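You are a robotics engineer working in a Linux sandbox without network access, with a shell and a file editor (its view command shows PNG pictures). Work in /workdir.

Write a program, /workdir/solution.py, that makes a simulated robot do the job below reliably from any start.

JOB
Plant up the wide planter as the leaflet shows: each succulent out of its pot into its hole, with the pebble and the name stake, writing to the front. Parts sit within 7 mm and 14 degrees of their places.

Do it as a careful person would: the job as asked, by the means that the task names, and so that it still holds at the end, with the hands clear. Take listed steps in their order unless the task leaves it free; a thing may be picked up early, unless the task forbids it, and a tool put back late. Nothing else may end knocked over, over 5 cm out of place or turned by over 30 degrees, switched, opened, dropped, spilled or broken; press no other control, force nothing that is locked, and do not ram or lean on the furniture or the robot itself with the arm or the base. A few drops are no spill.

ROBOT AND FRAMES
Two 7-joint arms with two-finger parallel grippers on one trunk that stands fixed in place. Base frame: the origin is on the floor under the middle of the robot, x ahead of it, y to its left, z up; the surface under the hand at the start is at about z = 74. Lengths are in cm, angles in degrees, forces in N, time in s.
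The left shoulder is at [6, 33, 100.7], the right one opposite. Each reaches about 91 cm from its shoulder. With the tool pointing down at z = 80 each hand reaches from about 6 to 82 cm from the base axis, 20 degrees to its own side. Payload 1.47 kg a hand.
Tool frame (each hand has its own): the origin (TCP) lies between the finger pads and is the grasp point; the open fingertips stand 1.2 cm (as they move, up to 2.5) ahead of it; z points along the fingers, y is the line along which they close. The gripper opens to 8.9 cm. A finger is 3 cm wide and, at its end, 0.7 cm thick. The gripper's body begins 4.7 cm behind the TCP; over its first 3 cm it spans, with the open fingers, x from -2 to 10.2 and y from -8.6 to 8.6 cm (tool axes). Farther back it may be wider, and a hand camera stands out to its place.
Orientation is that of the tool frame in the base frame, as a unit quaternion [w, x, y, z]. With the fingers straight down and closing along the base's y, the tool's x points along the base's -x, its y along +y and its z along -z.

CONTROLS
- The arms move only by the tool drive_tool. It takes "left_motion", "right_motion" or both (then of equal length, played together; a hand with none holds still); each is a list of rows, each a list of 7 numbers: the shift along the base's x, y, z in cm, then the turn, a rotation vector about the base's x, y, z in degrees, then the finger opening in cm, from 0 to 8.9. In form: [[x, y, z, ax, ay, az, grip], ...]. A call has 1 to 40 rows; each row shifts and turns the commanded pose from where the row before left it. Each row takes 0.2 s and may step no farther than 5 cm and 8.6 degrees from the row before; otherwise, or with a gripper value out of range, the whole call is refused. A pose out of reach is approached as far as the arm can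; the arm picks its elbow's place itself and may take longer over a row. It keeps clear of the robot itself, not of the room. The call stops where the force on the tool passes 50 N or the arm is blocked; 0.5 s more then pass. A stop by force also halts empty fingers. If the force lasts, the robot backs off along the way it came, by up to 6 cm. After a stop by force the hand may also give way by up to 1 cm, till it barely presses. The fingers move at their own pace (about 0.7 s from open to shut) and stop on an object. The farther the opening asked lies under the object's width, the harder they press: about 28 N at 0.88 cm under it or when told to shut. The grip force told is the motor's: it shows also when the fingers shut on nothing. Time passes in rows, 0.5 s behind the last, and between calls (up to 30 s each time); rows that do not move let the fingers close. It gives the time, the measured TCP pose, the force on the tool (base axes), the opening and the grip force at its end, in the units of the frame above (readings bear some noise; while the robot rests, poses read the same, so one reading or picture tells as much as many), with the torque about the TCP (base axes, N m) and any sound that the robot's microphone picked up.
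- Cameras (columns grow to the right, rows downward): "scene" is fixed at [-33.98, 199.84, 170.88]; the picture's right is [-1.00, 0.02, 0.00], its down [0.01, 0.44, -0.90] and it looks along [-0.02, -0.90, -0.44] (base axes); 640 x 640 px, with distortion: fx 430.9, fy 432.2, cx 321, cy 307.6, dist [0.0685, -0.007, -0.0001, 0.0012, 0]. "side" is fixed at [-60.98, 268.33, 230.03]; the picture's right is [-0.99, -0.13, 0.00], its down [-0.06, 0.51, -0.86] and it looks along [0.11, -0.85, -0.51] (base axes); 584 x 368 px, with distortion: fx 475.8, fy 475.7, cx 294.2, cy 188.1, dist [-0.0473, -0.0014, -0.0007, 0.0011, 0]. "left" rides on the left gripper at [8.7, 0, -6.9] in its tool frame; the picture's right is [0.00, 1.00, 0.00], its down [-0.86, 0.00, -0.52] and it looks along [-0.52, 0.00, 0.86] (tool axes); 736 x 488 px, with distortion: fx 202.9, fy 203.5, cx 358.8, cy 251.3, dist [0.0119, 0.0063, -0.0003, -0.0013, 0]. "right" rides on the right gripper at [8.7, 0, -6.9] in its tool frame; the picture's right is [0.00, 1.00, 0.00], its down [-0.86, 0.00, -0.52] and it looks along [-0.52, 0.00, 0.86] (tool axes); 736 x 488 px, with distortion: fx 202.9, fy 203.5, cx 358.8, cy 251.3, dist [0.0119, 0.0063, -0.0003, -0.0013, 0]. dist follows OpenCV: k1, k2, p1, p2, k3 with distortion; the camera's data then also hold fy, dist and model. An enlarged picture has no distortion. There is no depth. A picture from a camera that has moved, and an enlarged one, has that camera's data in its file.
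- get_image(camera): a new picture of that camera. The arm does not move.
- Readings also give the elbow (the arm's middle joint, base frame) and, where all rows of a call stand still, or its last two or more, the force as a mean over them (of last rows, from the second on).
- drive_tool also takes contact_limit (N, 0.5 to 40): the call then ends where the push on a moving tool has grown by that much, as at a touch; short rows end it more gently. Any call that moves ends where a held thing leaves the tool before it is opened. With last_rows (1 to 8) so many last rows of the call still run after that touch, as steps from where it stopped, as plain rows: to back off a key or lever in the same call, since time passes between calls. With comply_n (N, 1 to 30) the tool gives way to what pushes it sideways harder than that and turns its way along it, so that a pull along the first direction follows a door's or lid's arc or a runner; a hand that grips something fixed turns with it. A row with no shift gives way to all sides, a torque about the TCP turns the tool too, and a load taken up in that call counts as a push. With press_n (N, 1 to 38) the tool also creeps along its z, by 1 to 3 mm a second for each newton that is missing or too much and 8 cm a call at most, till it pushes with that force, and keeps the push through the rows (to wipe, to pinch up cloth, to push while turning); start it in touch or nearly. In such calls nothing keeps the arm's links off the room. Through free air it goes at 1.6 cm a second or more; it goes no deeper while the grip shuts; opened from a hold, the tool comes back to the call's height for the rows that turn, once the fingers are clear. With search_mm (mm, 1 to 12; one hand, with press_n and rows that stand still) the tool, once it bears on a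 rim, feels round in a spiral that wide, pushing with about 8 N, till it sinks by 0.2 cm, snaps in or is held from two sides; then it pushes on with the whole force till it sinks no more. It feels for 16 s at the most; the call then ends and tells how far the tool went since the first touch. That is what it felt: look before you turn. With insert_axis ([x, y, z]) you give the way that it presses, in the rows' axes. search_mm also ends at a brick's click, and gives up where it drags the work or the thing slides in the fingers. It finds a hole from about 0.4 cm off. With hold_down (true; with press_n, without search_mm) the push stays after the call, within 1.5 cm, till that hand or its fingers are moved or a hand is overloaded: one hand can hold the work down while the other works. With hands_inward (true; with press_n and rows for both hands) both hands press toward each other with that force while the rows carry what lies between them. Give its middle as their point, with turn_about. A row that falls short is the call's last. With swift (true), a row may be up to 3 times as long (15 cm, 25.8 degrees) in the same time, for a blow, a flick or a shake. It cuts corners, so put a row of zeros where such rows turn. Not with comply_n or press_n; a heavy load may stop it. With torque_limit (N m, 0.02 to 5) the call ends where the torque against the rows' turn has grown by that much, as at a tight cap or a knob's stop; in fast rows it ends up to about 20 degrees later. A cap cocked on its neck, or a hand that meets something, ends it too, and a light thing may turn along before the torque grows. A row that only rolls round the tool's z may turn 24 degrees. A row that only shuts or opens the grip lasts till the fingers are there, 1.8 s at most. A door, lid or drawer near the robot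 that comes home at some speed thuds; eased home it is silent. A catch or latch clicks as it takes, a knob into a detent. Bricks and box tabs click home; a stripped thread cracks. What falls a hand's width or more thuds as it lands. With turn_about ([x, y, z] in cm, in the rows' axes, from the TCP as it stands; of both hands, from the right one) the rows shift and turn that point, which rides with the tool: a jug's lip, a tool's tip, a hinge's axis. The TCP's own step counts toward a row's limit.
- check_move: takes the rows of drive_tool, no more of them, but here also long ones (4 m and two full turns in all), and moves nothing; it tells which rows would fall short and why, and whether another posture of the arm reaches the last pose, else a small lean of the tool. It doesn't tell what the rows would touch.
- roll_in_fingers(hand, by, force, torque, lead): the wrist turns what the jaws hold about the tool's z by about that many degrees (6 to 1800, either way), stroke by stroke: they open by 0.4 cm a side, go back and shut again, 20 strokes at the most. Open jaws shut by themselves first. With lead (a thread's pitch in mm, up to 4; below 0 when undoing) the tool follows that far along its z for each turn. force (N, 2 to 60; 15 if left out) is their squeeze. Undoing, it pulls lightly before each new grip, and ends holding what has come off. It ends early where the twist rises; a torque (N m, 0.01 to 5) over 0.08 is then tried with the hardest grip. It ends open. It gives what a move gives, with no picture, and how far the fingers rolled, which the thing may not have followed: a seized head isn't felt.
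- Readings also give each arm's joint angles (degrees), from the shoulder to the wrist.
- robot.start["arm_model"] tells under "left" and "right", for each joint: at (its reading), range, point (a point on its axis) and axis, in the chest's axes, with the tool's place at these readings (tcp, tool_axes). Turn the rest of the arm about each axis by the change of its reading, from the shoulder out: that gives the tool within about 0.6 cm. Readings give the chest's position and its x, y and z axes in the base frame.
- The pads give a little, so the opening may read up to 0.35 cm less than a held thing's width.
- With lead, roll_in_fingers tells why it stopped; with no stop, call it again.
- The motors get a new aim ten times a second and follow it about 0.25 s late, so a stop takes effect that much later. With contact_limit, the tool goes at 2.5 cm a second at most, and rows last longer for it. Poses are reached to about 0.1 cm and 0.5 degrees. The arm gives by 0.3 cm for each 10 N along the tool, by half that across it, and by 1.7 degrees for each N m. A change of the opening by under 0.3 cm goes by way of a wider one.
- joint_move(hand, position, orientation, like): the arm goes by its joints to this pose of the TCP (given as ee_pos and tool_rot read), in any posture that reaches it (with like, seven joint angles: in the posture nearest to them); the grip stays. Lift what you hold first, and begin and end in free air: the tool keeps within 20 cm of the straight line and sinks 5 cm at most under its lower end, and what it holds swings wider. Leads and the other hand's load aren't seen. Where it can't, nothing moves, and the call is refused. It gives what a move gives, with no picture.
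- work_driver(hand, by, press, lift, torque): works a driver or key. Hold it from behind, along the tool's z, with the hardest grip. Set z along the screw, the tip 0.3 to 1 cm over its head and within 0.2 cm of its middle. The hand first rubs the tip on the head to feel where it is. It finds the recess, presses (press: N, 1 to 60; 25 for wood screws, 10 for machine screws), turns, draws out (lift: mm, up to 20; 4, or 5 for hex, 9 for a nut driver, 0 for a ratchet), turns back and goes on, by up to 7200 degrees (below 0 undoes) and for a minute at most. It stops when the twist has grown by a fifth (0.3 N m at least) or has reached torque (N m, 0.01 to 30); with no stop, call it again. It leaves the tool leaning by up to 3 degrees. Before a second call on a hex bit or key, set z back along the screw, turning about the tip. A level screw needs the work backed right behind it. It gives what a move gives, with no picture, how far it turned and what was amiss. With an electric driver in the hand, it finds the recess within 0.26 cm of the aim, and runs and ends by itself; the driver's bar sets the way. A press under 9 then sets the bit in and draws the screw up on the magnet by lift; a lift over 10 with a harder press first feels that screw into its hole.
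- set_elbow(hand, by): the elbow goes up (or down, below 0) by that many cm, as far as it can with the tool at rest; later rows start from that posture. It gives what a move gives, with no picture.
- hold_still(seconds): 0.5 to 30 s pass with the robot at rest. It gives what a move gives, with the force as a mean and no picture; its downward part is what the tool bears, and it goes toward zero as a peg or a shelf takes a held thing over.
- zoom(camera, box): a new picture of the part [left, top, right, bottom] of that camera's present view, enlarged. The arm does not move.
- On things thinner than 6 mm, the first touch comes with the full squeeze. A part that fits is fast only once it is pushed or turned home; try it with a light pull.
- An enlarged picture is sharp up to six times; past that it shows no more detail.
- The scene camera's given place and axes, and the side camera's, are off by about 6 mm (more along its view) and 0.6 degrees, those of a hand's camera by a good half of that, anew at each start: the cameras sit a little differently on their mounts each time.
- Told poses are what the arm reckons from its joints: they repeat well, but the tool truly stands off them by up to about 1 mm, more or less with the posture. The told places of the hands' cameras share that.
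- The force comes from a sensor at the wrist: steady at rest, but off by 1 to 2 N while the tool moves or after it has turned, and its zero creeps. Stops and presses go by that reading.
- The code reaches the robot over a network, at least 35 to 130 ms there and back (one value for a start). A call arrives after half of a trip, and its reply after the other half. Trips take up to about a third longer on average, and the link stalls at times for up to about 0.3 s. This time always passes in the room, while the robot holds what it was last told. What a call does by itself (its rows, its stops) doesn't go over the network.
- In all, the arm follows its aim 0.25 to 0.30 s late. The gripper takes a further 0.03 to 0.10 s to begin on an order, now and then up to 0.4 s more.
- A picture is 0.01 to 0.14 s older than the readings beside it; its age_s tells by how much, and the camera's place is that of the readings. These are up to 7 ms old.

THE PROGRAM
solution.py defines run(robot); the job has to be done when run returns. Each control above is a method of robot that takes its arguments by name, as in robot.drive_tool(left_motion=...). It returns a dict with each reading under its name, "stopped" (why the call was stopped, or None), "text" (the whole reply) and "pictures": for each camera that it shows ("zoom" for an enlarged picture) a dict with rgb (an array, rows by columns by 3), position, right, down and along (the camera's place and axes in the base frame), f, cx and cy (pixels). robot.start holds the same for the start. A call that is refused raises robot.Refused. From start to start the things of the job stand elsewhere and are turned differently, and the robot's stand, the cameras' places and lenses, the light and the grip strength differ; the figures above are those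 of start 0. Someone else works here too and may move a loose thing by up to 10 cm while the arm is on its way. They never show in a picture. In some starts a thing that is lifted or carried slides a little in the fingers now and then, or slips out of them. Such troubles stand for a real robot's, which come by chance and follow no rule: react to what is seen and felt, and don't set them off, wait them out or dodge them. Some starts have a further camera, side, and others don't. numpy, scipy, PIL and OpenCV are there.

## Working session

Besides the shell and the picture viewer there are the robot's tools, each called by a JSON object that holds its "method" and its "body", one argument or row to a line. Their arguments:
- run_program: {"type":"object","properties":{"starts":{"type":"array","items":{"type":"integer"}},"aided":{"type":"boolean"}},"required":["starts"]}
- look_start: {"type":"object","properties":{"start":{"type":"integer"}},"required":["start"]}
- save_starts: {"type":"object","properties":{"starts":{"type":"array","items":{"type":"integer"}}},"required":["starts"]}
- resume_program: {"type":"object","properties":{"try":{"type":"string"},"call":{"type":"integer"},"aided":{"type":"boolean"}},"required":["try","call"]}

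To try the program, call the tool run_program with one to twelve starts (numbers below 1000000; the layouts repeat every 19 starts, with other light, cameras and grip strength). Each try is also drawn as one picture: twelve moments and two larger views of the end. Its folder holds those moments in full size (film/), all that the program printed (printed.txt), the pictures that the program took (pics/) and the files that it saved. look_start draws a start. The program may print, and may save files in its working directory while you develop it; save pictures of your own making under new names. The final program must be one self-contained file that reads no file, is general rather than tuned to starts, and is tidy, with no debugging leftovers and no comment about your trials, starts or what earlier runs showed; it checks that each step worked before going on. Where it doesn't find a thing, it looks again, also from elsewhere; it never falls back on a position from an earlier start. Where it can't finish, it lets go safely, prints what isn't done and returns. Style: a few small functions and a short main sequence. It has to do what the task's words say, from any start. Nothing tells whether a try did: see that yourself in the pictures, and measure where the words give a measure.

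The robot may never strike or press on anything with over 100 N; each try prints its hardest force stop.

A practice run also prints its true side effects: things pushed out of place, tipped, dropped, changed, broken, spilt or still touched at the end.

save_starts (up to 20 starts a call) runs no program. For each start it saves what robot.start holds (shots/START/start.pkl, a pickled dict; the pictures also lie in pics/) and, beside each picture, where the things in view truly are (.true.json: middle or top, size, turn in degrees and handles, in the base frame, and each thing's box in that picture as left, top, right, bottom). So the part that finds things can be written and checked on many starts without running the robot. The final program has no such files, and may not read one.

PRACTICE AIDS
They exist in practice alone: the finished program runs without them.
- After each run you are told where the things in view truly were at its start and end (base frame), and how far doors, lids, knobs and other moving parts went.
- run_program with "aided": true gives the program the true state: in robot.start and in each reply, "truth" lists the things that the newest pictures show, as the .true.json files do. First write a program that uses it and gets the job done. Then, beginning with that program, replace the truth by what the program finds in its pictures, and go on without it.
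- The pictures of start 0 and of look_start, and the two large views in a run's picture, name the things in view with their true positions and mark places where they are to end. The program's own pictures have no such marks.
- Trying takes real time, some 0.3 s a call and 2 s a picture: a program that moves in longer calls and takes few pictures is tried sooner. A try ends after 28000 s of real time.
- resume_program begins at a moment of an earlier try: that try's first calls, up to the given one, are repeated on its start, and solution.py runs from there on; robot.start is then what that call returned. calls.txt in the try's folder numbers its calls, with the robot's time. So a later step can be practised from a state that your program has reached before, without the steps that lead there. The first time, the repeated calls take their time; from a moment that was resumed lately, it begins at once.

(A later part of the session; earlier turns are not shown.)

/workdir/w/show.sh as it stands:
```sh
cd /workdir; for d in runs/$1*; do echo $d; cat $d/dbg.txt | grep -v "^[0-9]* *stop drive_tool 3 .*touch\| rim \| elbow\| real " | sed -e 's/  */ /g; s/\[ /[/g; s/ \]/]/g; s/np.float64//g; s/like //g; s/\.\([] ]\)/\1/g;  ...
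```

```bash
cd /workdir/w; cat src/c_view.py src/d_parts.py
```

```text
# ---------------------------------------------------------------- pictures

# Ranges of hue, saturation and brightness, once the picture is scaled so that the bench has the colour WOOD.
WOOD = np.array([1, 0.78, 0.52])
COLOURS = {
    "wood": [(26, 40), (0.33, 0.72), (0.42, 9)],
    "red": [(-2, 19), (0.45, 1), (0.15, 9)],
    "dark": [(0, 50), (0, 1), (0, 0.38)],
    "pale": [(-90, 270), (0, 0.32), (0.6, 9)],
    "faded": [(-90, 270), (0, 0.42), (0.4, 9)],
    "white": [(41, 130), (0, 0.25), (0.33, 9)],
    "copper": [(18, 32), (0.69, 1), (0.3, 9)],
    "golden": [(39, 60), (0.6, 1), (0.2, 9)],
    "green": [(68, 130), (0.35, 1), (0.1, 9)],
    "blue": [(160, 230), (0.13, 1), (0.12, 9)],
    "purple": [(-85, -14), (0.24, 1), (0.1, 9)],
    "pink": [(-13, 8), (0.25, 0.6), (0.17, 9)],
    "any": [(-90, 270), (0, 1), (0, 99)],
}


def camera_pose(picture):
    return pose_with_axes(picture["position"], [picture["right"], picture["down"], picture["along"]])


class View:
    """One picture of a hand's camera, with both hands masked out."""

    def __init__(self, picture, arm):
        self.arm, self.told, self.rgb = arm, camera_pose(picture), picture["rgb"]
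        self.f, self.centre = picture["f"], np.array([picture["cx"], picture["cy"]])
        self.size = np.array(self.rgb.shape[1::-1])
        self.sums = {}
        self.relative_to(np.eye(4))
        self.clear = np.pad(np.ones(self.size[::-1] - 2, np.uint8), 1)
        for hand in (arm, arm.other):
            for low, high in hand_boxes(hand.opening):
                self.hide(self.outline(carry(hand.tool, block(low - 0.1, high + 0.1))))

    def outline(self, corners):
        """The pixels that a convex body covers."""
        covered = np.zeros_like(self.clear)
        if len(corners) > 2 and carry(self.inverse, corners)[:, 2].min() > 0.5:
            cv2.fillConvexPoly(covered, cv2.convexHull(self.project(corners).astype(np.int32)), 1)
        return covered

    def relative_to(self, frame):
        """Sets the frame in which points are given."""
        self.camera = np.linalg.inv(frame) @ self.told @ self.arm.mount_error
        self.inverse, self.eye = np.linalg.inv(self.camera), self.camera[:3, 3]
        return self

    def project(self, points):
        sight = carry(self.inverse, points)
        return self.centre + self.f * sight[..., :2] / np.maximum(sight[..., 2:], 0.5)

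    def on_level(self, pixels, z):
        rays = np.c_[(pixels - self.centre) / self.f, np.ones(len(pixels))] @ self.camera[:3, :3].T
        return self.eye + rays * (z - self.eye[2]) / rays[:, 2:]

    def sample(self, image, points):
        pixels = np.clip(self.project(points).round(), 0, self.size - 1).astype(int)
        return image[pixels[..., 1], pixels[..., 0]]

    def hsv(self):
        balanced = cv2.GaussianBlur(self.rgb * self.arm.gains, (0, 0), 0.8).astype(np.float32)
        hue, saturation, value = cv2.split(cv2.cvtColor(balanced, cv2.COLOR_RGB2HSV))
        wood = value[(abs(hue - 34) < 4) & (abs(saturation - 0.5) < 0.13) & (value > np.percentile(value, 95) / 2.5)]
        return cv2.merge([(hue + 90) % 360 - 90, saturation, value / np.median(wood if len(wood) > 500 else value)])

    def mask(self, colour):
        low, high = zip(*COLOURS[colour])
        return cv2.inRange(self.hsv, low, high) & self.clear

    def hide(self, pixels):
        self.clear, self.sums = self.clear & ~pixels, {}

    def backdrop(self):
        """The pale areas that are too large to be a part: the leaflet, the walls and the floor."""
        pale = cv2.dilate(cv2.medianBlur(self.mask("pale"), 5), np.ones((9, 9), np.uint8))
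        labels = ndimage.label(pale)[0]
        return pale & (np.bincount(labels.ravel()) > 0.08 * self.f ** 2)[labels]

    def gather(self, likes, corners):
        """Adds up the weights of the colours within a convex solid's outline; a pixel counts for its first match."""
        key = tuple(likes.items())
        if key not in self.sums:
            weights = np.select([self.mask(colour) > 0 for colour in likes], list(likes.values()))
            self.sums[key] = weights.cumsum(1, np.float32)
        x, y = cv2.convexHull(self.project(corners).astype(np.float32))[:, 0].T
        rows = np.arange(max(int(y.min()) + 1, 0), min(int(y.max()) + 1, self.size[1]))
        rise = np.roll(y, -1) - y + 1e-9
        cuts = x + (rows[:, None] - y) * ((np.roll(x, -1) - x) / rise)
        ends = np.array([cuts[:, rise < 0].max(1, initial=0), cuts[:, rise > 0].min(1)])
        left, right = self.sums[key][rows, ends.clip(0, self.size[0] - 1).astype(int)]
        return float((right - left).sum())

    def contrast(self, corners):
        """How well a small convex body's outline follows an edge in the picture, give or take a few pixels."""
        hull = cv2.convexHull(self.project(corners).astype(np.float32))[:, 0]
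        middle, rays = (hull.min(0) + hull.max(0)) / 2, ring(1, 0, 60)[:, :2]
        normals = (np.roll(hull, 1, 0) - hull)[:, ::-1] * [1, -1]
        radii = 1 / (rays @ normals.T / dot(normals, hull - middle)).max(1, keepdims=True)
        middles = middle + grid(range(-7, 8), range(-7, 8)).reshape(-1, 1, 2)
        inside, outside = [cv2.remap(self.rgb, np.float32(middles + rays * (radii + k)), None, cv2.INTER_LINEAR)
                           for k in (-1.2, 1.2)]
        step = np.log((inside + 8.0) / (outside + 8.0))
        step = np.hypot(step.mean(2), 2 * (step[..., 0] - step[..., 2]))
        return (step / (step + 0.15)).mean(1).max()


def votes(views, colour, points):
    """The share of the views that show each point in the colour."""
    shown = sum(view.sample(view.mask(colour), points) for view in views)
    return shown / (sum(view.sample(view.clear, points) for view in views) + 0.5)


def agreement(solids, frame, views, near):
    """How well solids at a pose explain the views: about the matching area, in square cm at the place near."""
    return np.mean([sum(view.gather(likes, carry(frame, corners)) for corners, likes in solids)
                    * (distance(view.eye, near) / view.f) ** 2 for view in views])


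def refine(solids, frame, views, steps):
    """The best pose nearby; steps are the first shifts and turns to try, 0 for those that stay fixed."""
    moves = np.diag(steps)[np.nonzero(steps)]

    def moved(amounts):
        shift, turn = np.split(amounts @ moves, 2)
        return pose(shift) @ turned(frame, turn)

    best = np.zeros(len(moves))
    for size in (1, -0.4):
        simplex = best + size * np.eye(len(moves) + 1, len(moves), -1)
        best = minimize(lambda amounts: -agreement(solids, moved(amounts), views, frame[:3, 3]), best,
                        method="Nelder-Mead", options=dict(initial_simplex=simplex, xatol=0.03, fatol=0.02)).x
    return moved(best)


def specks(view, middle):
    """The pixels of the white grains on the soil."""
    grey = view.rgb.mean(2).astype(np.float32)
    spots = cv2.GaussianBlur(grey, (0, 0), 0.9) - cv2.GaussianBlur(grey, (0, 0), 2.7)
    y, x = np.array(np.nonzero(((spots == ndimage.maximum_filter(spots, 7)) & (spots > 12))[1:-1, 1:-1])) + 1
    before, after = np.c_[spots[y, x - 1], spots[y - 1, x]], np.c_[spots[y, x + 1], spots[y + 1, x]]
    pixels = np.c_[x, y] + (before - after) / (before + after - 2 * spots[y, x, None] - 1e-6) / 2
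    return pixels[distance(view.on_level(pixels, middle[2]), middle) < 11.3]


def pair_up(a, b):
    """Which points of two slightly shifted patterns belong together."""
    shifts = (b[None] - a[:, None]).reshape(-1, 3)
    shifts = np.r_[shifts[distance(shifts, 0) < 2], [np.zeros(3)]]
    support = cKDTree(shifts).query_ball_point(shifts, 0.12, return_length=True)
    gap, nearest = cKDTree(b).query(a + shifts[support.argmax()])
    return np.flatnonzero(gap < 0.2), nearest[gap < 0.2]


def calibrate(arms, views, middle):
    """Finds how the cameras sit on their mounts: all views must agree on where the soil's grains lie."""
    pixels = [specks(view, middle) for view in views]

    def grains(errors):
        for arm, error in zip(arms, errors.reshape(-1, 6)):
            arm.mount_error = pose(error[:3], error[3:])
        for view in views:
            view.relative_to(np.eye(4))
        return [view.on_level(seen, middle[2]) for view, seen in zip(views, pixels)]

    def misfit(errors):
        points = grains(errors)
        return np.concatenate([points[i][a] - points[j][b] for i, j, a, b in pairs])[:, :2].ravel()

    errors = np.zeros(6 * len(arms))
    for _ in range(4):
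        points = grains(errors)
        pairs = [(i, j, *pair_up(points[i], points[j])) for i, j in itertools.combinations(range(len(views)), 2)]
        errors = least_squares(lambda e: np.r_[misfit(e) / 0.1, e / 0.2], errors, loss="soft_l1").x
    left_over = misfit(errors)
    if len(left_over) < 60 * len(pairs) or np.median(abs(left_over)) > 0.12:
        raise Trouble("the views of the soil do not agree")


# ---------------------------------------------------------------- the kit

SOIL, RIM, RIM_INSIDE, RIM_OUTSIDE = 6.6, 7.9, 12.7, 13.1
ROOT_DEPTH = 6.8
CLOSE_LOOKS = [[-15, 0, 22], [5, 16, 22], [0, 0, 26], [5, -16, 22]]
SLIDE, ON_THE_BENCH = [0.4, 0.4, 0.4, 0, 0, 0], [0.4, 0.4, 0, 0, 0, 3]
UPRIGHT, FREE = [0.5, 0.5, 0.5, 0, 0, 20], [0.5, 0.5, 0.5, 8, 8, 15]


def chamfered(*levels):
    """A tapering square body from the half width, corner cut and height above the root's foot at each level."""
    outlines = [[[half, half - cut, z - ROOT_DEPTH], [half, cut - half, z - ROOT_DEPTH]] for half, cut, z in levels]
    return np.vstack([carry(spin(Z, yaw), np.vstack(outlines)) for yaw in (0, 90, 180, 270)])


def grasps(yaws, tilts=range(-90, 91, 10), levels=(0,), back=0.8):
    """Tool poses round points on a part's axis, at the yaws and tilted about the line along which the fingers close."""
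    return np.array([pose(level * Z, yaw * Z) @ DOWN @ spin(Y, tilt) @ pose(-back * Z)
                     for yaw, tilt, level in itertools.product(yaws, tilts, levels)])


def lying(height, lean=90):
    """The pose of a part that leans back, with its middle at a height."""
    return pose(height * Z, lean * Y) @ pose(3 * Z)


def attitudes(step, period):
    """Orientations from upright to lying, about a step apart."""
    leans = [lean for tilt in range(0, 100, step) for lean in ring(tilt, 0, 1 + int(360 * heading(tilt)[1] / step))]
    return [pose(turn=lean) @ spin(Z, yaw) for lean in leans for yaw in wrap(np.arange(0, period, 30), period)]


# A solid is a convex body's corners, with weights for the colours that are expected and not expected on it.
MOUTH = [(ring(RIM_INSIDE, z, 60), {"red": -1, "pale": -1}) for z in (RIM, SOIL)]
FRONT_MARK = (block([-RIM_OUTSIDE, -2, RIM - 0.5], [-RIM_INSIDE, 2, RIM]), {"pale": 0.3, "red": -0.3})
ROOT_BALL = chamfered((1.6, 0.4, 0), (1.82, 0.45, 0.3), (2.11, 0.42, 4.5), (1.6, 0.5, 5))
POT = chamfered((2.1, 0.3, 1), (2.55, 0.3, 5.5))
PALE = {"pale": 1, "wood": -1, "dark": -0.5, "red": -0.5}

# A way to hold a part: its width there, the opening with which the fingers come, and tool poses in its frame.
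Grip = collections.namedtuple("Grip", "width opening grasps")


class Part:
    """A part of the kit. Its first solid is its head, and its first grip is round that.

    Its frame has its origin in the head, foot above its lower end, and z up when it is in place.
    """

    turns, probes, slack, grip_depth = [0], [0], 0.6, 1.8
    wobble, play, looks = SLIDE, 0.65, CLOSE_LOOKS

    def __init__(self, name, x, y, solids):
        self.name = name
        self.seat = pose([x, y, SOIL - self.sinks + self.foot])
        self.solids = self.solids_held = self.solids_on_soil = self.solids_seated = solids
        self.frame, self.set_downs, self.vain_searches, self.done = None, 0, 0, False

    def corners(self, frame):
        return carry(frame, np.vstack([corners for corners, _ in self.solids]))

    def pixels(self, corners, views):
        """How many pixels within a body's outline have the part's colour, and how many there are."""
        return np.array([sum(view.gather({colour: 1}, corners) for view in views) for colour in (self.colour, "any")])

    def cover(self, frame, views):
        """The share of the part's head that shows in its colour at this pose, less that share in a band round it."""
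        inside, wider = [self.pixels(carry(frame, scale * self.solids[0][0]), views) for scale in (1, 1.8)]
        band = wider - inside
        return inside[0] / (inside[1] + 50) - band[0] / (band[1] + 50)

    def likeness(self, frame, views, on_soil):
        """Above 1 where the views really show the part at this pose."""
        cover = self.cover(frame, views)
        shapes = [self.solids, self.solids_seated] if on_soil else [self.solids]
        area = max(agreement(solids, frame, views, frame[:3, 3]) for solids in shapes)
        in_sight = np.mean([view.sample(view.clear, self.corners(frame)) for view in views])
        return (cover > 0.35) * cover * area / max(in_sight, 0.5) / self.least_area

    def fit(self, solids, views, guess):
        """The pose near the guessed place that explains the views best."""
        merit = functools.partial(agreement, solids, views=views, near=guess[:3, 3])
        frames = [guess] + sorted(guess @ self.attitudes, key=merit)[-3:]
        return max((refine(solids, frame, views, self.freedom) for frame in frames), key=merit)

    def sits_at(self, seat, views):
        """Whether the views show the part sunk into the soil at this pose."""
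        frame = refine(self.solids_seated, seat, views, self.wobble)
        counts = [self.pixels(carry(frame, corners), views) for corners, _ in self.solids_seated]
        return (distance(frame[:3, 3], seat[:3, 3]) < self.play and all(shown > 0.35 * whole for shown, whole in counts)
                and self.right_way_round(frame, views))

    def right_way_round(self, frame, views):
        return True

    def settled(self, frame, views, on_soil):
        """The pose in which the part rests, given the fitted one."""
        return frame


class Plant(Part):
    foot, sinks, radius, least_area = ROOT_DEPTH, 4.4, 2.0, 2.0
    turns, freedom, attitudes = [0, 90, 180, 270], FREE, attitudes(22, 90)
    rests = [pose(foot * Z)] + [lying(2.3, 86) @ spin(Z, turn) for turn in turns]
    grips = [Grip(4.6, 6.8, grasps(range(0, 360, 15))),
             Grip(4.2, 6.2, grasps(turns, [*range(-130, -69, 15), *range(70, 131, 15)], [-3.6, -5.4], 1.6))]

    def __init__(self, name, x, y, colour, widest, top):
        """The rosette is given by its radius and height where it is widest and at its top."""
        rosette = (np.vstack([ring(1.2, -0.75), ring(*widest), ring(*top)]),
                   {colour: 0.5, "wood": -0.3, "red": -0.3, "dark": -0.3})
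        root_ball = (ROOT_BALL, {colour: -0.2, "wood": -1, "dark": 1, "red": -0.2, "pale": -0.3})
        super().__init__(name, x, y, [rosette, root_ball])
        self.colour, self.solids_seated = colour, [rosette]
        self.solids_on_soil = [rosette, (ROOT_BALL, {colour: -0.2, "wood": 2.5, "red": -0.3, "any": -0.12})]
        self.potted = [rosette, (POT, {colour: -0.2, "wood": -0.5, "dark": 0.9, "red": 0.9})]

    def settled(self, frame, views, on_soil):
        """A plant that seems nearly upright is so. If it stands high, the fingers must stay above its pot."""
        point = refine(self.solids[:1], pose(frame[:3, 3]), views, SLIDE)[:3, 3]
        height = -1 if on_soil else point[2] - self.foot - BENCH
        afloat = carry(frame, ROOT_BALL)[:, 2].min() - BENCH
        self.grip_depth, trust = (1.05, 0.8) if height > 0.5 else (Part.grip_depth, 0.93)
        if afloat > 1.8 and height < 1.7:  # a dark pot nearby was taken for the root ball
            trust = 0.5
        fits = [(trust * agreement(self.solids, frame, views, point), raised(frame, np.clip(-afloat, 0, 0.3)))]
        for solids, yaw, least_height in (self.potted, 0, 0.5), (self.solids, 0, -0.5), (self.solids, 45, -0.5):
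            if height > least_height:
                standing = refine(solids, pose(point, yaw * Z), views, UPRIGHT)
                fits.append((agreement(solids, standing, views, point), standing))
        return max(fits, key=lambda fit: fit[0])[1]


class Stake(Part):
    foot, sinks, radius, least_area = 8.45, 3.0, 1.0, 3.5
    probes, slack = [0, 0.2, -0.2, 0.4, -0.4], 1.3
    wobble, play, looks = [0.4, 0.4, 0, 0, 4, 0], 1.25, [[-22, 0, 19], *CLOSE_LOOKS[1:]]
    colour, freedom = "pale", FREE
    attitudes = [attitude @ pose(shift * Z) for attitude in attitudes(15, 180) for shift in (0, 6)]
    rests = [lying(0.4), lying(0.4, -90)]
    grips = [Grip(4.4, 6.0, grasps([0, 180])), Grip(1.2, 2.8, grasps([0, 180], [-110, -90, -70, 70, 90, 110], [-6])),
             Grip(2.3, 3.8, np.vstack([spin(X, side) @ grasps([0, 180], [-90, 90], [2.5]) for side in (90, -90)]))]

    def __init__(self, name, x, y):
        plate, neck = block([-0.15, -2.2, -1.15], [0.15, 2.2, 1.15]), block([-0.15, -0.6, -5.2], [0.15, 0.6, -1.15])
        stem = np.vstack([neck, neck - 2.2 * Z, block([-0.15, -0.3, -self.foot], [0.15, 0.3, -8])])
        super().__init__(name, x, y, [(plate, PALE), (stem, PALE)])
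        self.solids_seated = self.solids_on_soil = [(plate, PALE), (neck, PALE)]
        self.solids_held = [(corners, {"faded": 1, "any": -1}) for corners in (plate, stem)]

    def writing(self, frame, views):
        """Above 0 where the writing is on the frame's front, below 0 where it is on the back."""
        plate = carry(frame, block([0, -1.6, -0.6], [0, 1.6, 0.6], 0.06))
        facing = np.array([unit(frame[:3, 3] - view.eye) @ frame[:3, 0] for view in views])
        ink = np.array([np.log1p(view.sample(view.rgb, plate)[:, 0].astype(float)).std() for view in views])
        return facing ** 3 @ (np.minimum(ink, 0.2) - 0.1)

    def right_way_round(self, frame, views):
        return self.writing(frame, views) > 0

    def settled(self, frame, views, on_soil):
        return frame if self.writing(frame, views) > 0 else frame @ spin(Z, 180)


class Pebble(Part):
    foot, sinks, radius, least_area = 1.1, 0.5, 1.0, 1.9
    colour, turns, freedom, attitudes, play = "pale", range(0, 360, 15), SLIDE, [np.eye(4)], 0.55
    rests = [pose(foot * Z)]
    grips = [Grip(2.4, 3.4, np.vstack([grasps(turns, [0]) @ pose(X / 2), grasps(turns, [0]) @ pose(-X / 2),
                                       grasps(turns, [-15, 15]), grasps([0, 180])]))]

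    def __init__(self, name, x, y):
        profile = [(0.8, -1.1), (1.15, -0.8), (1.22, 0.15), (0.7, 0.91), (0.2, 1.1)]
        super().__init__(name, x, y, [(np.vstack([ring(radius, z, 24) for radius, z in profile]), PALE)])

    def resting(self, frame, views):
        """The pebble on its flat base, on its side or on its pointed top, whichever its outline shows."""
        ways = [(0, 0), *itertools.product(range(0, 360, 10), (81, 119))]
        rests = [pose(frame[:3, 3], yaw * Z) @ spin(Y, tilt) for yaw, tilt in ways]
        return max(rests, key=lambda rest: sum(v.contrast(self.corners(rest)) + 0.01 * upright(rest) for v in views))

    def right_way_round(self, frame, views):
        return upright(self.resting(frame, views))

    def settled(self, frame, views, on_soil):
        """Its underside is in the shade, which makes it seem higher than it is."""
        rest = self.resting(frame, views)
        return raised(rest, 0.2 * rest[2, 2] - 0.25)


def leaflet():
    """The parts in the order of the leaflet's steps, with their places: x to the planter's back, y to its left."""
    return [Plant("purple aeonium", 6.6, -3.6, "purple", (2.55, -0.35), (1.45, 1.3)),
            Plant("blue chalk senecio", 6.6, 3.6, "blue", (2.1, 0.4), (1.8, 1.5)),
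            Plant("white ghost plant", 0, -7.3, "white", (2.35, -0.15), (1.35, 1.2)),
            Plant("dwarf aloe", 0, 0, "green", (1.8, 0.2), (1.45, 1.65)),
            Plant("golden sedum", 0, 7.3, "golden", (2.25, -0.15), (1.35, 1.3)),
            Stake("name stake", 10.7, 0),
            Pebble("river pebble", -10.6, 0),
            Plant("coppertone sedum", -6.6, -3.6, "copper", (2.2, -0.1), (1.3, 1.3)),
            Plant("pink echeveria", -6.6, 3.6, "pink", (2.5, -0.25), (1.15, 1.45))]
```

```bash
cd /workdir/w; cat src/e_scene.py
```

```text
# ---------------------------------------------------------------- finding things

CELL = 0.5
SPACE = grid(np.arange(20, 100, CELL), np.arange(-80, 80, CELL), BENCH + np.arange(0, 15, 1.0))
GROUND = SPACE[:, :, 0]


def cells(points):
    """The row and column of the ground's cell under each point."""
    index = ((points - GROUND[0, 0])[..., :2] / CELL).round()
    return index.clip(0, np.subtract(GROUND.shape[:2], 1)).astype(np.int32)


def footprint(corners, margin):
    """The cells under a convex body and within the margin of it."""
    outline = cv2.convexHull(cells(corners[:, None] + ring(margin, 0)).reshape(-1, 2)[:, ::-1].copy())
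    return cv2.fillConvexPoly(np.zeros(GROUND.shape[:2], np.uint8), outline, 1) > 0


class Scene:
    """What is known of the bench and the things on it."""

    def __init__(self, robot):
        self.arms = left, right = Arm(robot, "left"), Arm(robot, "right")
        left.other, right.other = right, left
        self.parts = leaflet()
        self.planter, self.on_bench, self.overview, self.surveys, self.known = None, None, [], 0, False
        self.filled = np.ones(SPACE.shape[:3], bool)

    def arm_near(self, point):
        """The arm that is nearer to a point, favouring the one that is already out."""
        return min(self.arms, key=lambda arm: distance(arm.shoulder, point) + 9 * arm.is_at(arm.home))

    def survey(self):
        """Pictures the whole bench, each time from other places, and finds its colour and its ends."""
        self.overview = []
        for arm in self.arms:
            middle = np.array([arm.shoulder[0] + 57, 0.8 * arm.shoulder[1], BENCH])
            offsets = carry(pose(-9 * X, 50 * self.surveys * Z), ring(-16, 36, 3)) * [1, arm.side, 1]
            views = [arm.look(middle, offset, 60) for offset in offsets]
            front = middle + block([-29, -20, 0], [-15, 20, 0], 1)
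            colours = np.vstack([v.sample(v.rgb, front)[v.sample(v.clear, front) > 0] for v in views]) + 2.0
            arm.gains = WOOD / np.median(colours / colours[:, 1:2], axis=0)
            self.overview += views
        self.surveys += 1
        patches, count = ndimage.label(ndimage.binary_erosion(votes(self.overview, "wood", GROUND) > 0.3, iterations=3))
        if count == 0:
            raise Trouble("the bench is not to be seen")
        wood = GROUND[patches == 1 + np.bincount(patches.ravel())[1:].argmax()]
        self.on_bench = ((GROUND >= wood.min(0)) & (GROUND <= wood.max(0))).all(2)
        for arm in self.arms:
            arm.bench_end = arm.side * max((arm.side * wood[:, 1]).max(), arm.side * arm.bench_end)
        for view in self.overview:
            view.hide(view.backdrop())
        self.carve(self.overview)

    def carve(self, views):
        """Space is filled unless a view shows bare wood through it or it would float; the thin stake is added."""
        seen = sum(view.sample(view.clear, SPACE) for view in views) >= 3
        self.filled = (self.filled | seen) & (votes(views, "wood", SPACE) == 0)
        for level in range(5, SPACE.shape[2]):
            self.filled[..., level] &= self.filled[..., level - 2:level].any(2)
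        self.filled |= ndimage.binary_dilation(seen & (votes(views, "pale", SPACE) > 0.55))

    def find_planter(self):
        """Finds the planter's red rim in the overview, then its exact place and its front mark from close by."""
        red, wood = [votes(self.overview, colour, GROUND + RIM * Z) for colour in ("red", "wood")]
        radius = distance(grid(*2 * [np.arange(-14, 14.1, CELL)]), 0)
        rim, inside = abs(radius - RIM_INSIDE - 0.3) < 0.5, radius < RIM_INSIDE - 1.5
        match = cv2.filter2D(red, -1, rim / rim.sum()) - cv2.filter2D(red + wood, -1, inside / inside.sum())
        if match.max() < 0.2:
            raise Trouble("the planter is not to be seen")
        middle = GROUND.reshape(-1, 3)[match.argmax()]
        for arm in self.arms:
            arm.back = middle[0] + RIM_OUTSIDE + 7
        views = [arm.look(middle + SOIL * Z, offset, 16) for arm in self.arms[::-1] for offset in CLOSE_LOOKS]
        if self.planter is None:
            calibrate(self.arms, views, middle + SOIL * Z)
            self.carve(views + [view.relative_to(np.eye(4)) for view in self.overview])
        centred = refine(MOUTH, pose(middle), views, [0.4, 0.4, 0, 0, 0, 0])
        rim = carry(centred, ring((RIM_INSIDE + RIM_OUTSIDE) / 2, RIM - 0.1, 360))
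        mark = ndimage.uniform_filter1d(votes(views, "pale", rim) - votes(views, "red", rim), 17, mode="wrap")
        frame = centred @ spin(Z, 180 + mark.argmax())
        self.planter = refine(MOUTH + [FRONT_MARK], frame, views, ON_THE_BENCH)
        self.known = True
        self.check_planter(views)

    def in_planter(self, points, radius=RIM_INSIDE):
        return distance(points[..., :2], self.planter[:2, 3]) < radius

    def mouth(self, view):
        """The pixels on and within the planter's rim."""
        rim = carry(self.planter, ring(RIM_OUTSIDE, RIM, 60))
        return view.outline(rim[carry(view.inverse, rim)[:, 2] > 1])

    def patches(self, part, views, area):
        """The places within an area where the views agree on a patch of the part's colour and size, best first."""
        share = votes(views, part.colour, SPACE).astype(np.float32) ** 2
        inner, outer = [cv2.GaussianBlur(share, (0, 0), k * part.radius / CELL) for k in (0.5, 2.5)]
        likely = (distance(SPACE, self.planter[:3, 3]) < 54) & (SPACE[..., 2] < BENCH + 11)
        before_leaflet = GROUND[..., 0] < self.arms[0].back + 4
        strength = (inner - 2 * outer) * (area & self.on_bench & before_leaflet)[..., None] * np.where(likely, 1, 0.4)
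        peaks = strength == ndimage.maximum_filter(strength, (9, 9, 7)).clip(max(0.25 * strength.max(), 0.02))
        places = SPACE[peaks][np.argsort(-strength[peaks])]
        taken = footprint(carry(self.planter, FRONT_MARK[0]), 0.7)
        for other in self.parts:
            if other.done:
                taken |= footprint(other.corners(self.planter @ other.seat), 1)
        return places[~taken[tuple(cells(places).T)]]

    def check_planter(self, views):
        """Makes sure that the red rim still shows where the planter was found."""
        rim = carry(self.planter, ring(RIM_INSIDE + 0.2, RIM - 0.3, 120))
        if votes(views, "red", rim).sum() < 0.33 * votes(views, "any", rim).sum():
            self.known = False
            raise Trouble("the planter has moved")

    def find_near(self, part, point):
        """Looks closely round a point; tells whether the part is there, be it loose or in its place."""
        arm, views = self.arm_near(point), []
        for offset in part.looks:
            views.append(arm.look(point, offset, 13))
            part.done = len(views) > 1 and self.in_planter(point) and part.sits_at(self.planter @ part.seat, views)
            if part.done:
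                return True
        for view in views:
            view.hide(view.backdrop() & ~self.mouth(view))
        self.carve(views)
        places = self.patches(part, views, distance(GROUND[..., :2], point[:2]) < 9)[:3]
        return len(places) > 0 and self.identify(part, views, places)

    def identify(self, part, views, places):
        """Fits the part at the likely places and takes the best fit, if that is good."""
        on_soil = bool(self.in_planter(places[0]))
        solids = part.solids_on_soil if on_soil else part.solids
        for view in views:  # soil looks like a root ball, and wood like its roots
            view.hide(view.mask("wood") & ~self.mouth(view) if on_soil else self.mouth(view))
        frames = [part.fit(solids, views, pose(place)) for place in places if self.in_planter(place) == on_soil]
        likeness = functools.partial(part.likeness, views=views, on_soil=on_soil)
        fitted = max(frames, key=likeness)
        frame = part.settled(fitted, views, on_soil)
        if max(likeness(fitted), likeness(frame)) < 1:
            return False
        part.frame = frame
        return True

    def find(self, part):
        """Finds a part where it was last seen or else anywhere on the bench."""
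        if part.frame is not None and self.find_near(part, part.frame[:3, 3]):
            return
        searched = []
        for _ in range(3):
            if searched or part.frame is not None:
                self.survey()
            places = [place for place in self.patches(part, self.overview, True)
                      if all(distance(place, other) > 5 for other in itertools.chain(*searched))]
            searched.append(places[:3])
            if any(self.find_near(part, place) for place in places[:3]):
                return
        part.vain_searches += 1
        raise Trouble("it is nowhere to be seen")

    def review(self, parts):
        """Pictures the whole planter, follows it if it was nudged, and notes which of the parts are in their places."""
        middle = self.planter[:3, 3] + RIM * Z
        views = [arm.look(middle, offset, 16) for arm in self.arms for offset in CLOSE_LOOKS[::2]]
        self.planter = refine(MOUTH + [FRONT_MARK], self.planter, views, ON_THE_BENCH)
        self.check_planter(views)
        for part in parts:
            part.done = part.sits_at(self.planter @ part.seat, views)

    def take_off_map(self, part):
        """Frees the space where a part was, unless its pot may be there."""
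        if part.grip_depth == Part.grip_depth:
            self.filled[footprint(part.corners(part.frame), 0.5)] = False

    def heights(self, part):
        """How high each cell of the bench is built up by anything but the part."""
        heights = np.where(self.filled, SPACE[..., 2], BENCH)[..., :11].max(2)
        heights = ndimage.grey_opening(heights, 2)
        heights[(heights == BENCH + 10) & (GROUND[..., 0] > self.arms[0].back)] = BENCH + 30  # the leaflet
        heights[footprint(part.corners(part.frame), 1) | ~self.on_bench] = BENCH
        heights[self.in_planter(GROUND, RIM_OUTSIDE)] = BENCH + RIM
        heights[self.in_planter(GROUND, RIM_INSIDE - 0.4)] = BENCH + SOIL
        for other in self.parts:
            if other.done:
                corners = other.corners(self.planter @ other.seat)
                heights[footprint(corners, 0.2)] = corners[:, 2].max() + 0.5
        return heights

    def free_spot(self, part, arm):
        """A bare place on the bench, well back from its edge, on the arm's side and within reach of the other."""
        room = ndimage.distance_transform_edt((self.heights(part) < BENCH + 1) & self.on_bench) * CELL
        from_edge = GROUND[..., 0] - GROUND[self.on_bench, 0].min()
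        aside = abs(arm.side * GROUND[..., 1] - 7.5)
        merit = np.minimum(room, 8) - 0.5 * abs(from_edge - 16) - np.maximum(0.1 * aside, aside - 13.5)
        return GROUND.reshape(-1, 3)[merit.argmax()]
```

```bash
cd /workdir/w; cat src/f_work.py; cat build.sh debug.py sh2.sh
```

```text
# ---------------------------------------------------------------- planning

RELEASE = 0.9
REGRIP = 3
MOVES = 14


def lowest(tools, opening):
    """The height of the fingertips' lowest corner at each tool pose."""
    return tools[:, 2, 3] + fingertip(opening) * tools[:, 2, 2] - 1.5 * abs(tools[:, 2, 0])


def effort(arm, opening, tools, heights):
    """How bad each tool pose is for taking up or setting down: awkward, leaning or close to other things."""
    lean = angle_between(tools[:, :3, 2], -Z)
    cost = arm.strain(tools) + 0.3 * arm.strain(raised(tools, 14)) + (lean / 35) ** 2 + (tools[:, 2, 1] / 0.2) ** 2
    cost[lean > 75] = np.inf
    hand = np.vstack([block(low, high, 1.6) for low, high in hand_boxes(opening)])
    usable = np.isfinite(cost)
    points = carry(tools[usable], hand)
    under = tuple(np.moveaxis(cells(points), -1, 0))
    for width, gap, weight in (1, 0, 0.5), (3, 0, 0.15), (5, 0.3, 0.04):
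        depth = ndimage.maximum_filter(heights, width)[under] + gap - points[..., 2]
        cost[usable] += weight * depth.clip(0, 1).sum(1)
    return cost


def destinations(scene, part, arm):
    """Where a part may go next, with the effort left from there: its place, or somewhere to be gripped anew."""
    seat, spot, heights = scene.planter @ part.seat, scene.free_spot(part, arm), scene.heights(part)

    def easiest(tools):
        return min(effort(hand, part.grips[0].width + RELEASE, tools, heights).min() for hand in scene.arms)

    later = easiest(seat @ part.grips[0].grasps) + REGRIP
    places = [(seat @ spin(Z, turn), 0.4 * bool(turn % 90)) for turn in part.turns] + [(seat @ spin(Z, 180), later)]
    later += 2 * part.set_downs
    for yaw in range(0, 360, 30):
        ground = pose(spot, yaw * Z)
        righting = REGRIP + 2 + easiest(ground @ lying(2.4) @ grasps([0, 180], [-45, 45]))
        places += [(ground @ rest, later if upright(rest) else later + righting) for rest in part.rests]
    return places


def best_goals(scene, part, arm, width, grasps):
    """For each tool pose in the part's frame, the best of the destinations and the effort that it takes."""
    goals, penalties = map(np.array, zip(*destinations(scene, part, arm)))
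    heights = scene.heights(part)
    costs = np.array([effort(arm, width + RELEASE, goal @ grasps, heights) for goal in goals]) + penalties[:, None]
    into_the_soil = lowest(grasps, width) < part.sinks - part.foot - 0.5
    costs[np.outer(scene.in_planter(goals[:, :3, 3]), into_the_soil)] = np.inf
    return goals[costs.argmin(0)], costs.min(0)


def reaches(scene, part, grip):
    """The tool poses of a grip on the resting part, raised so that the fingertips clear what it rests on."""
    ground = BENCH + SOIL * scene.in_planter(part.frame[:3, 3])
    level, bottom = part.frame[2, 3], max(part.corners(part.frame)[:, 2].min(), ground)
    tools = part.frame @ grip.grasps
    too_low = max(level - part.grip_depth, bottom + 0.3 * (level - bottom)) - lowest(tools, grip.width)
    tools[:, 2, 3] += np.maximum(too_low, 0)
    return tools[too_low < 2.2]


def choose_grasp(scene, part, tried):
    """The arm, grip and tool pose of the best way to take the part up and bring it on."""
    options = []
    for arm, grip in itertools.product(scene.arms, part.grips):
        tools = reaches(scene, part, grip)
        cost = effort(arm, grip.opening, tools, scene.heights(part))
        for tool in tried:
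            cost += 5 * (abs(tools[:, :3, 1] @ tool[:3, 1]) > 0.9) * (distance(tools[:, :3, 3], tool[:3, 3]) < 1.5)
        tools, cost = tools[np.isfinite(cost)], cost[np.isfinite(cost)]
        cost += best_goals(scene, part, arm, grip.width, np.linalg.inv(part.frame) @ tools)[1]
        options += [(total, arm, grip, tool) for total, tool in zip(cost, tools) if np.isfinite(total)]
    if not options:
        raise Trouble("it is out of reach")
    return min(options, key=lambda option: option[0])[1:]


def hemmed_in(scene, part, arm, grip, tool):
    """Whether the part lies low between other things that leave no room for this grasp."""
    return part.frame[2, 3] < BENCH + 4.5 and effort(arm, grip.opening, tool[None], scene.heights(part))[0] > 8


# ---------------------------------------------------------------- handling

def check_hold(arm):
    if not arm.holds():
        raise Trouble("it left the fingers")


def let_go(arm):
    arm.set_grip(arm.opening + RELEASE)
    arm.rise()


def pick_up(part, arm, grip, tool):
    """Grips the part, after a last look that it still is where it was."""
    arm.other.park()
    arm.set_grip(grip.opening)
    arm.travel(arm.aloft(raised(tool, 5)))
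    if part.cover(part.frame, [arm.snap(part.frame[:3, 3], 9)]) < 0.2:
        raise Trouble("it has moved")
    arm.move(raised(tool, 2), contact_limit=4)
    flat = np.ptp(part.corners(part.frame)[:, 2]) < 1.8  # then the fingertips feel for the ground
    if not arm.move(raised(tool, -0.7 * flat), 0.3, contact_limit=3):
        if not arm.is_at(tool, 0.8):
            raise Trouble("the fingers met something")
        arm.move(raised(arm.tool, -0.1 if flat else 0.25))
    arm.set_grip(0)
    if not 0.55 * grip.width < arm.opening < grip.width + 1:
        let_go(arm)
        raise Trouble("the fingers did not get hold of it")
    arm.load = part.foot


def drag_out(scene, part):
    """Draws a lying part from a tight place into the open, with the shut fingertips on top of it."""
    heights, corners = scene.heights(part), part.corners(part.frame)
    room = np.tanh(ndimage.distance_transform_edt((heights < corners[:, 2].min() + 1.5) & scene.on_bench) * CELL / 2)
    shift = max(ring(12, 0, 36), key=lambda way: room[tuple(cells(np.linspace(corners, corners + way, 9)).T)].sum())
    body = carry(part.frame, part.solids[-1][0])
    top = np.r_[body[:, :2].mean(0), body[:, 2].max() + fingertip(0)]
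    tools = np.array([tool_pose(top, yaw) @ pose(aside * X) for yaw in range(0, 360, 15) for aside in (0, -1, 1)])
    stations = [pose(share * shift) @ tools for share in (0, 0.4, 0.8)]
    costs = np.array([sum(effort(arm, 0, station, heights) for station in stations) for arm in scene.arms])
    if not np.isfinite(costs.min()):
        raise Trouble("it is out of reach")
    arm, tool = scene.arms[costs.min(1).argmin()], tools[costs.min(0).argmin()]
    arm.other.park()
    arm.set_grip(0)
    arm.travel(raised(tool, 2))
    arm.move(raised(tool, -1), 0.2, contact_limit=3)
    pressed = raised(arm.tool, -0.2)
    arm.move(pressed)
    arm.move(pose(0.8 * shift) @ pressed, 0.5, contact_limit=10)
    scene.known = False  # the planter may have been nudged


def inspect(scene, part, arm, grasp):
    """Turns the part before the other hand's camera, low over the bare bench; gives the tool's pose in its frame."""
    spot = scene.free_spot(part, arm) + (part.foot + 5) * Z
    pairs = np.array([[tool_pose(spot, yaw), tool_pose(spot, -yaw)] for yaw in (30, -30, 150, -150)])
    first, second = min(pairs, key=lambda pair: arm.strain(pair).sum() + arm.roll_to(pair)[0] / 90)
    arm.travel(first)
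    middle = spot - 4 * Z
    views = [arm.other.look(middle, [-28, -20 * arm.side, 22], 9).relative_to(arm.tool)]
    arm.swing_to(second)
    views += [hand.snap(middle, 9).relative_to(arm.tool) for hand in scene.arms]
    arm.other.park()
    frame = part.fit(part.solids_held, views, np.linalg.inv(grasp))
    if agreement(part.solids_held, frame, views, frame[:3, 3]) < 1:
        raise Trouble("it does not show in the fingers")
    return np.linalg.inv(frame)


def insert(arm, part, tool, slack):
    """Lowers the part into its hole, feeling for it nearby if it lands on the soil; tells whether it went in."""
    for shift in part.probes:
        seated = pose(shift * X) @ tool
        arm.move(raised(seated, part.sinks + 0.5), contact_limit=4)
        arm.move(raised(seated, -0.6), 0.2, contact_limit=3)
        check_hold(arm)
        if arm.tool[2, 3] - tool[2, 3] < slack:
            return True
        arm.move(raised(seated, max(part.sinks, arm.tool[2, 3] - tool[2, 3]) + 0.5), 1)
    return False


def bring(scene, part, arm):
    """Takes a held part to its place or, if it has to be gripped anew, to the bench."""
    grasp, width = np.linalg.inv(part.frame) @ arm.tool, arm.opening
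    arm.rise()
    check_hold(arm)
    for again in scene.in_planter(part.frame[:3, 3]) or abs(arm.opening - width) > 0.15, True, True, True:
        if again and not isinstance(part, Pebble):  # the fingers hide the pebble
            grasp = inspect(scene, part, arm, grasp)
        [goal], [cost] = best_goals(scene, part, arm, arm.opening, grasp[None])
        if not np.isfinite(cost):
            raise Trouble("it sits too askew in the fingers")
        if not scene.in_planter(goal[:3, 3]):
            arm.travel(raised(goal @ grasp, 6))
            arm.move(raised(goal @ grasp, -1), 0.2, contact_limit=3)
            part.set_downs += 1
            break
        arm.travel(raised(goal @ grasp, part.sinks + 7))
        scene.check_planter([arm.snap(scene.planter[:3, 3] + RIM * Z, 30)])
        if insert(arm, part, goal @ grasp, part.slack + again * 0.25 * part.sinks):
            break
    else:
        scene.known = False
        raise Trouble("it does not go in")
    part.frame = goal
    let_go(arm)


def carry_aside(scene, part, arm):
    arm.other.park()
    arm.travel(tool_pose(scene.free_spot(part, arm) + 12.5 * Z, arm.coordinates(arm.tool)[6]))


def free_hands(scene, part):
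    """Has a hand that is still shut set its load down on the bench and open; notes where to look for the part."""
    for arm in scene.arms:
        if arm.holds():
            attempt(part.name, carry_aside, scene, part, arm)
        if arm.holds():
            arm.move(raised(arm.tool, BENCH + 2.5 - arm.tool[2, 3]), 0.4, contact_limit=3)
        if arm.grip == 0:
            part.frame = pose([*arm.tool[:2, 3], BENCH + 5])
            let_go(arm)


# ---------------------------------------------------------------- the job

def advance(scene, part, tried):
    """Looks where the part is and, unless it is in its place, takes it one move on."""
    if not scene.known:
        scene.survey()
        scene.find_planter()
    scene.find(part)
    if not part.done and scene.in_planter(part.frame[:3, 3]):
        scene.review([part])
    if part.done:
        return
    arm, grip, tool = choose_grasp(scene, part, tried)
    if tried and hemmed_in(scene, part, arm, grip, tool):
        tried.clear()
        drag_out(scene, part)
    else:
        tried.append(tool)
        pick_up(part, arm, grip, tool)
        tried.clear()
        scene.take_off_map(part)
        bring(scene, part, arm)


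def plant_up(scene):
    """Works on each part in turn until it is seen in its place."""
    for part in scene.parts:
        tried = []
        for _ in range(MOVES):
            if not part.done and part.vain_searches < 3:
                attempt(part.name, advance, scene, part, tried)
                attempt(part.name, free_hands, scene, part)


def run(robot):
    scene = Scene(robot)
    for arm in scene.arms:
        attempt("start", arm.swing_to, tool_pose(arm.tool[:3, 3], 180))
    plant_up(scene)
    if scene.known:
        attempt("last check", scene.review, scene.parts)
    plant_up(scene)
    for arm in scene.arms:
        attempt("end", arm.park)
    missing = [part.name for part in scene.parts if not part.done]
    print("Not done: " + ", ".join(missing) if missing else "All parts are in place.")
cd /workdir; if [ "$1" = final ]; then cat w/src/*.py > solution.py; else cat w/src/*.py w/debug.py > solution.py; fi; python -m py_compile solution.py; wc -l w/src/*.py | tail -1


# ---- DEBUG
import pickle, time, sys
LOG, T = [], {}
np.set_printoptions(precision=2, suppress=True)
FH = open('dbg.txt', 'w')
def dbg(*a): print(len(LOG), *a, file=FH, flush=True)
def _err(part, F):
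    t = T.get(part.name)
    if not t: return '%s tilt %.0f' % (F[:3, 3], angle_between(F[:3, 2], Z))
    return '%s err %s tilt %.0f/%d yaw %.0f' % (F[:3, 3].round(1), carry(F, [0, 0, t['size'][2] / 2 - part.foot]) - t['centre'], angle_between(F[:3, 2], Z), t['tilt'], wrap(bearing(F[:3, 0]) - t['yaw'] - 90, 360 if 'stake' in part.name else 90))
def _wrap(owner, name, after):
    f = getattr(owner, name) if owner else globals()[name]
    def g(*a, **k):
        try: r = f(*a, **k)
        except Trouble as e: raise
        after(r, *a); return r
    if owner: setattr(owner, name, g)
    else: globals()[name] = g
def _tag():
    f = sys._getframe(); names = []
    while f: names.append(f.f_code.co_name); part = f.f_locals.get('part'); f = f.f_back; names += ['@' + part.name] if isinstance(part, Part) else []
    return next((n for n in names if n in ('survey', 'find_planter', 'find_near', 'pick_up', 'inspect', 'bring', 'advance', 'review')), ''), next((n[1:] for n in names if n[0] == '@'), '')
_wrap(View, '__init__', lambda r, v, pic, arm: LOG.append(dict(tag=_tag()[0], part=_tag()[1], arm=arm.name, tool=arm.tool, opening=arm.opening, other=arm.other.tool, other_opening=arm.other.opening, T=dict(T))))
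_wrap(Scene, 'survey', lambda r, s: dbg('survey ends', [a.bench_end for a in s.arms], [a.gains / a.gains[1] for a in s.arms]))
_wrap(Scene, 'find_planter', lambda r, s: dbg('planter', s.planter[:2, 3], round(bearing(s.planter[:3, 0]), 2), T.get('wide planter', {}).get('centre')))
_wrap(Part, 'cover', lambda r, p, F, vs: (LOG[-1].update(F=F, n=len(vs)), _tag()[0] == 'pick_up' and FH.write('  cover %.2f ' % r)))
_wrap(Part, 'fit', lambda r, p, s, vs, g: _tag()[0] == 'inspect' and (lambda F: (LOG[-1].update(F=F, n=2, G=r), dbg('  held %.1f' % agreement(s, r, vs, r[:3, 3]), _err(p, F))))(next(a.tool for a in SC[0].arms if a.grip == 0) @ r))
_wrap(Scene, 'find_near', lambda r, s, p, pt: p.done or dbg(p.name[:6].upper(), _err(p, p.frame) if r else 'not at %s' % pt, p.grip_depth))
def _seat(r, p, seat, vs):
    F = refine(p.solids_seated, seat, vs, p.wobble); LOG[-1].update(F=F, n=len(vs))
    dbg('  seated', p.name[:6], r, F[:3, 3] - seat[:3, 3], np.array([np.divide(*p.pixels(carry(F, c), vs) + 1e-6) for c, _ in p.solids_seated]), T.get(p.name, {}).get('foot_top_z'))
_wrap(Part, 'sits_at', _seat)
_wrap(Stake, 'writing', lambda r, *a: dbg('  writing %.4f' % r))
_wrap(None, 'choose_grasp', lambda r, s, p, t: (LOG[-1].update(H=s.heights(p).astype(np.float16), pick=r[2]), dbg('  grasp', r[0].name, r[1].width, r[0].coordinates(r[2]).round(1), effort(r[0], r[1].opening, r[2][None], s.heights(p)))))
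_wrap(Arm, 'set_grip', lambda r, a, g: g == 0 and dbg('  gripped', a.opening))
_wrap(None, 'inspect', lambda r, s, p, a, g: dbg('  slid', (r @ np.linalg.inv(g))[:3, 3], turn_between(g, r).round(), a.opening))
_wrap(None, 'best_goals', lambda r, s, p, a, w, g: len(g) == 1 and dbg('  goal', a.coordinates(r[0][0] @ g[0]).round(1), r[1]))
_wrap(None, 'insert', lambda r, a, p, t, s: dbg('  insert', r, a.tool[:3, 3] - t[:3, 3]))
EL = {}
SC, TM, ST, NT, LIMIT = [], {}, [0], [0], [3000, 7]
_print = print
def print(*a, **k):
    _print(*a, **k)
    if not k: NT[0] += 1; dbg('PRINT', *a)
_wrap(Scene, 'check_planter', lambda r, s, vs: dbg('  rim %.2f' % (lambda rim: votes(vs, 'red', rim).sum() / votes(vs, 'any', rim).sum())(carry(s.planter, ring(RIM_INSIDE + 0.2, RIM - 0.3, 120)))))
_wrap(Part, 'likeness', lambda r, *a: FH.write('  like %.1f' % r))
_wrap(Scene, '__init__', lambda r, s, robot: SC.append(s))
_run = run
def run(robot):
    T.update({t['name']: t for t in robot.start.get('truth', [])})
    for n in ('left', 'right'):
        if n not in robot.start.setdefault('pictures', {}): robot.start['pictures'][n] = robot.get_image(camera=n)['pictures'][n]
    class P:
        start, Refused = robot.start, robot.Refused
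        def __getattr__(s, k):
            def f(**kw):
                if time.time() - t0 > LIMIT[0] or NT[0] > LIMIT[1]: raise SystemError('abort')
                t1 = time.time()
                try: r = getattr(robot, k)(**kw)
                except robot.Refused as e: dbg('REFUSED', k, str(e)[:150]); raise
                T.update({t['name']: t for t in r.get('truth', [])})
                TM.setdefault(k + ('c' if 'contact_limit' in kw else ''), []).append((time.time() - t1, r.get('time', ST[0]) - ST[0])); ST[0] = r.get('time', ST[0])
                if 'right_elbow' in r:
                    q = r['right_joint angles']; e = r['right_elbow'][1] - 9 * np.cos(np.radians(q[0] + q[2])) - 6
                    if e < EL.get(k, [0])[0]: EL[k] = round(e, 1), len(LOG), np.round(q)
                    EL['q3'] = max(EL.get('q3', 0), abs(q[2]))
                if r['stopped'] or 'out of reach' in r['text']:
                    h = kw.get('hand') or next(iter(kw)).split('_')[0]
                    dbg('    stop', k, kw.get('contact_limit'), r.get(h + '_ee_pos'), str(r['stopped'])[28:130].replace('the force on the tool changed by as much as was asked', 'touch').split('; the comm')[0], [l[-90:] for l in r['text'].split('\n') if 'reach' in l] or '')
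                return r
            return f
    t0 = time.time()
    try: _run(P())
    finally:
        dbg('real', round(time.time() - t0), 'cpu', round(time.process_time()), {k: (len(v), np.sum(v, 0).round()) for k, v in TM.items()})
        s = SC[0]; dbg('elbow', EL)
        T['_cal'] = [(a.mount_error, a.gains) for a in s.arms]; T['_planter'] = s.planter
        pickle.dump((LOG, T), open('log.pkl', 'wb'))
sh /workdir/w/show.sh $1 | sed 's/ grasp \(.\)[a-z]* [0-9.]* \[[^]]*\]/ \1/; s/goal \[[^]]*\]/goal/g; s/ok:\(.\) \[[^]]*\] \[[^]]*\]/ok:\1/g; s/\[array.*//'
```

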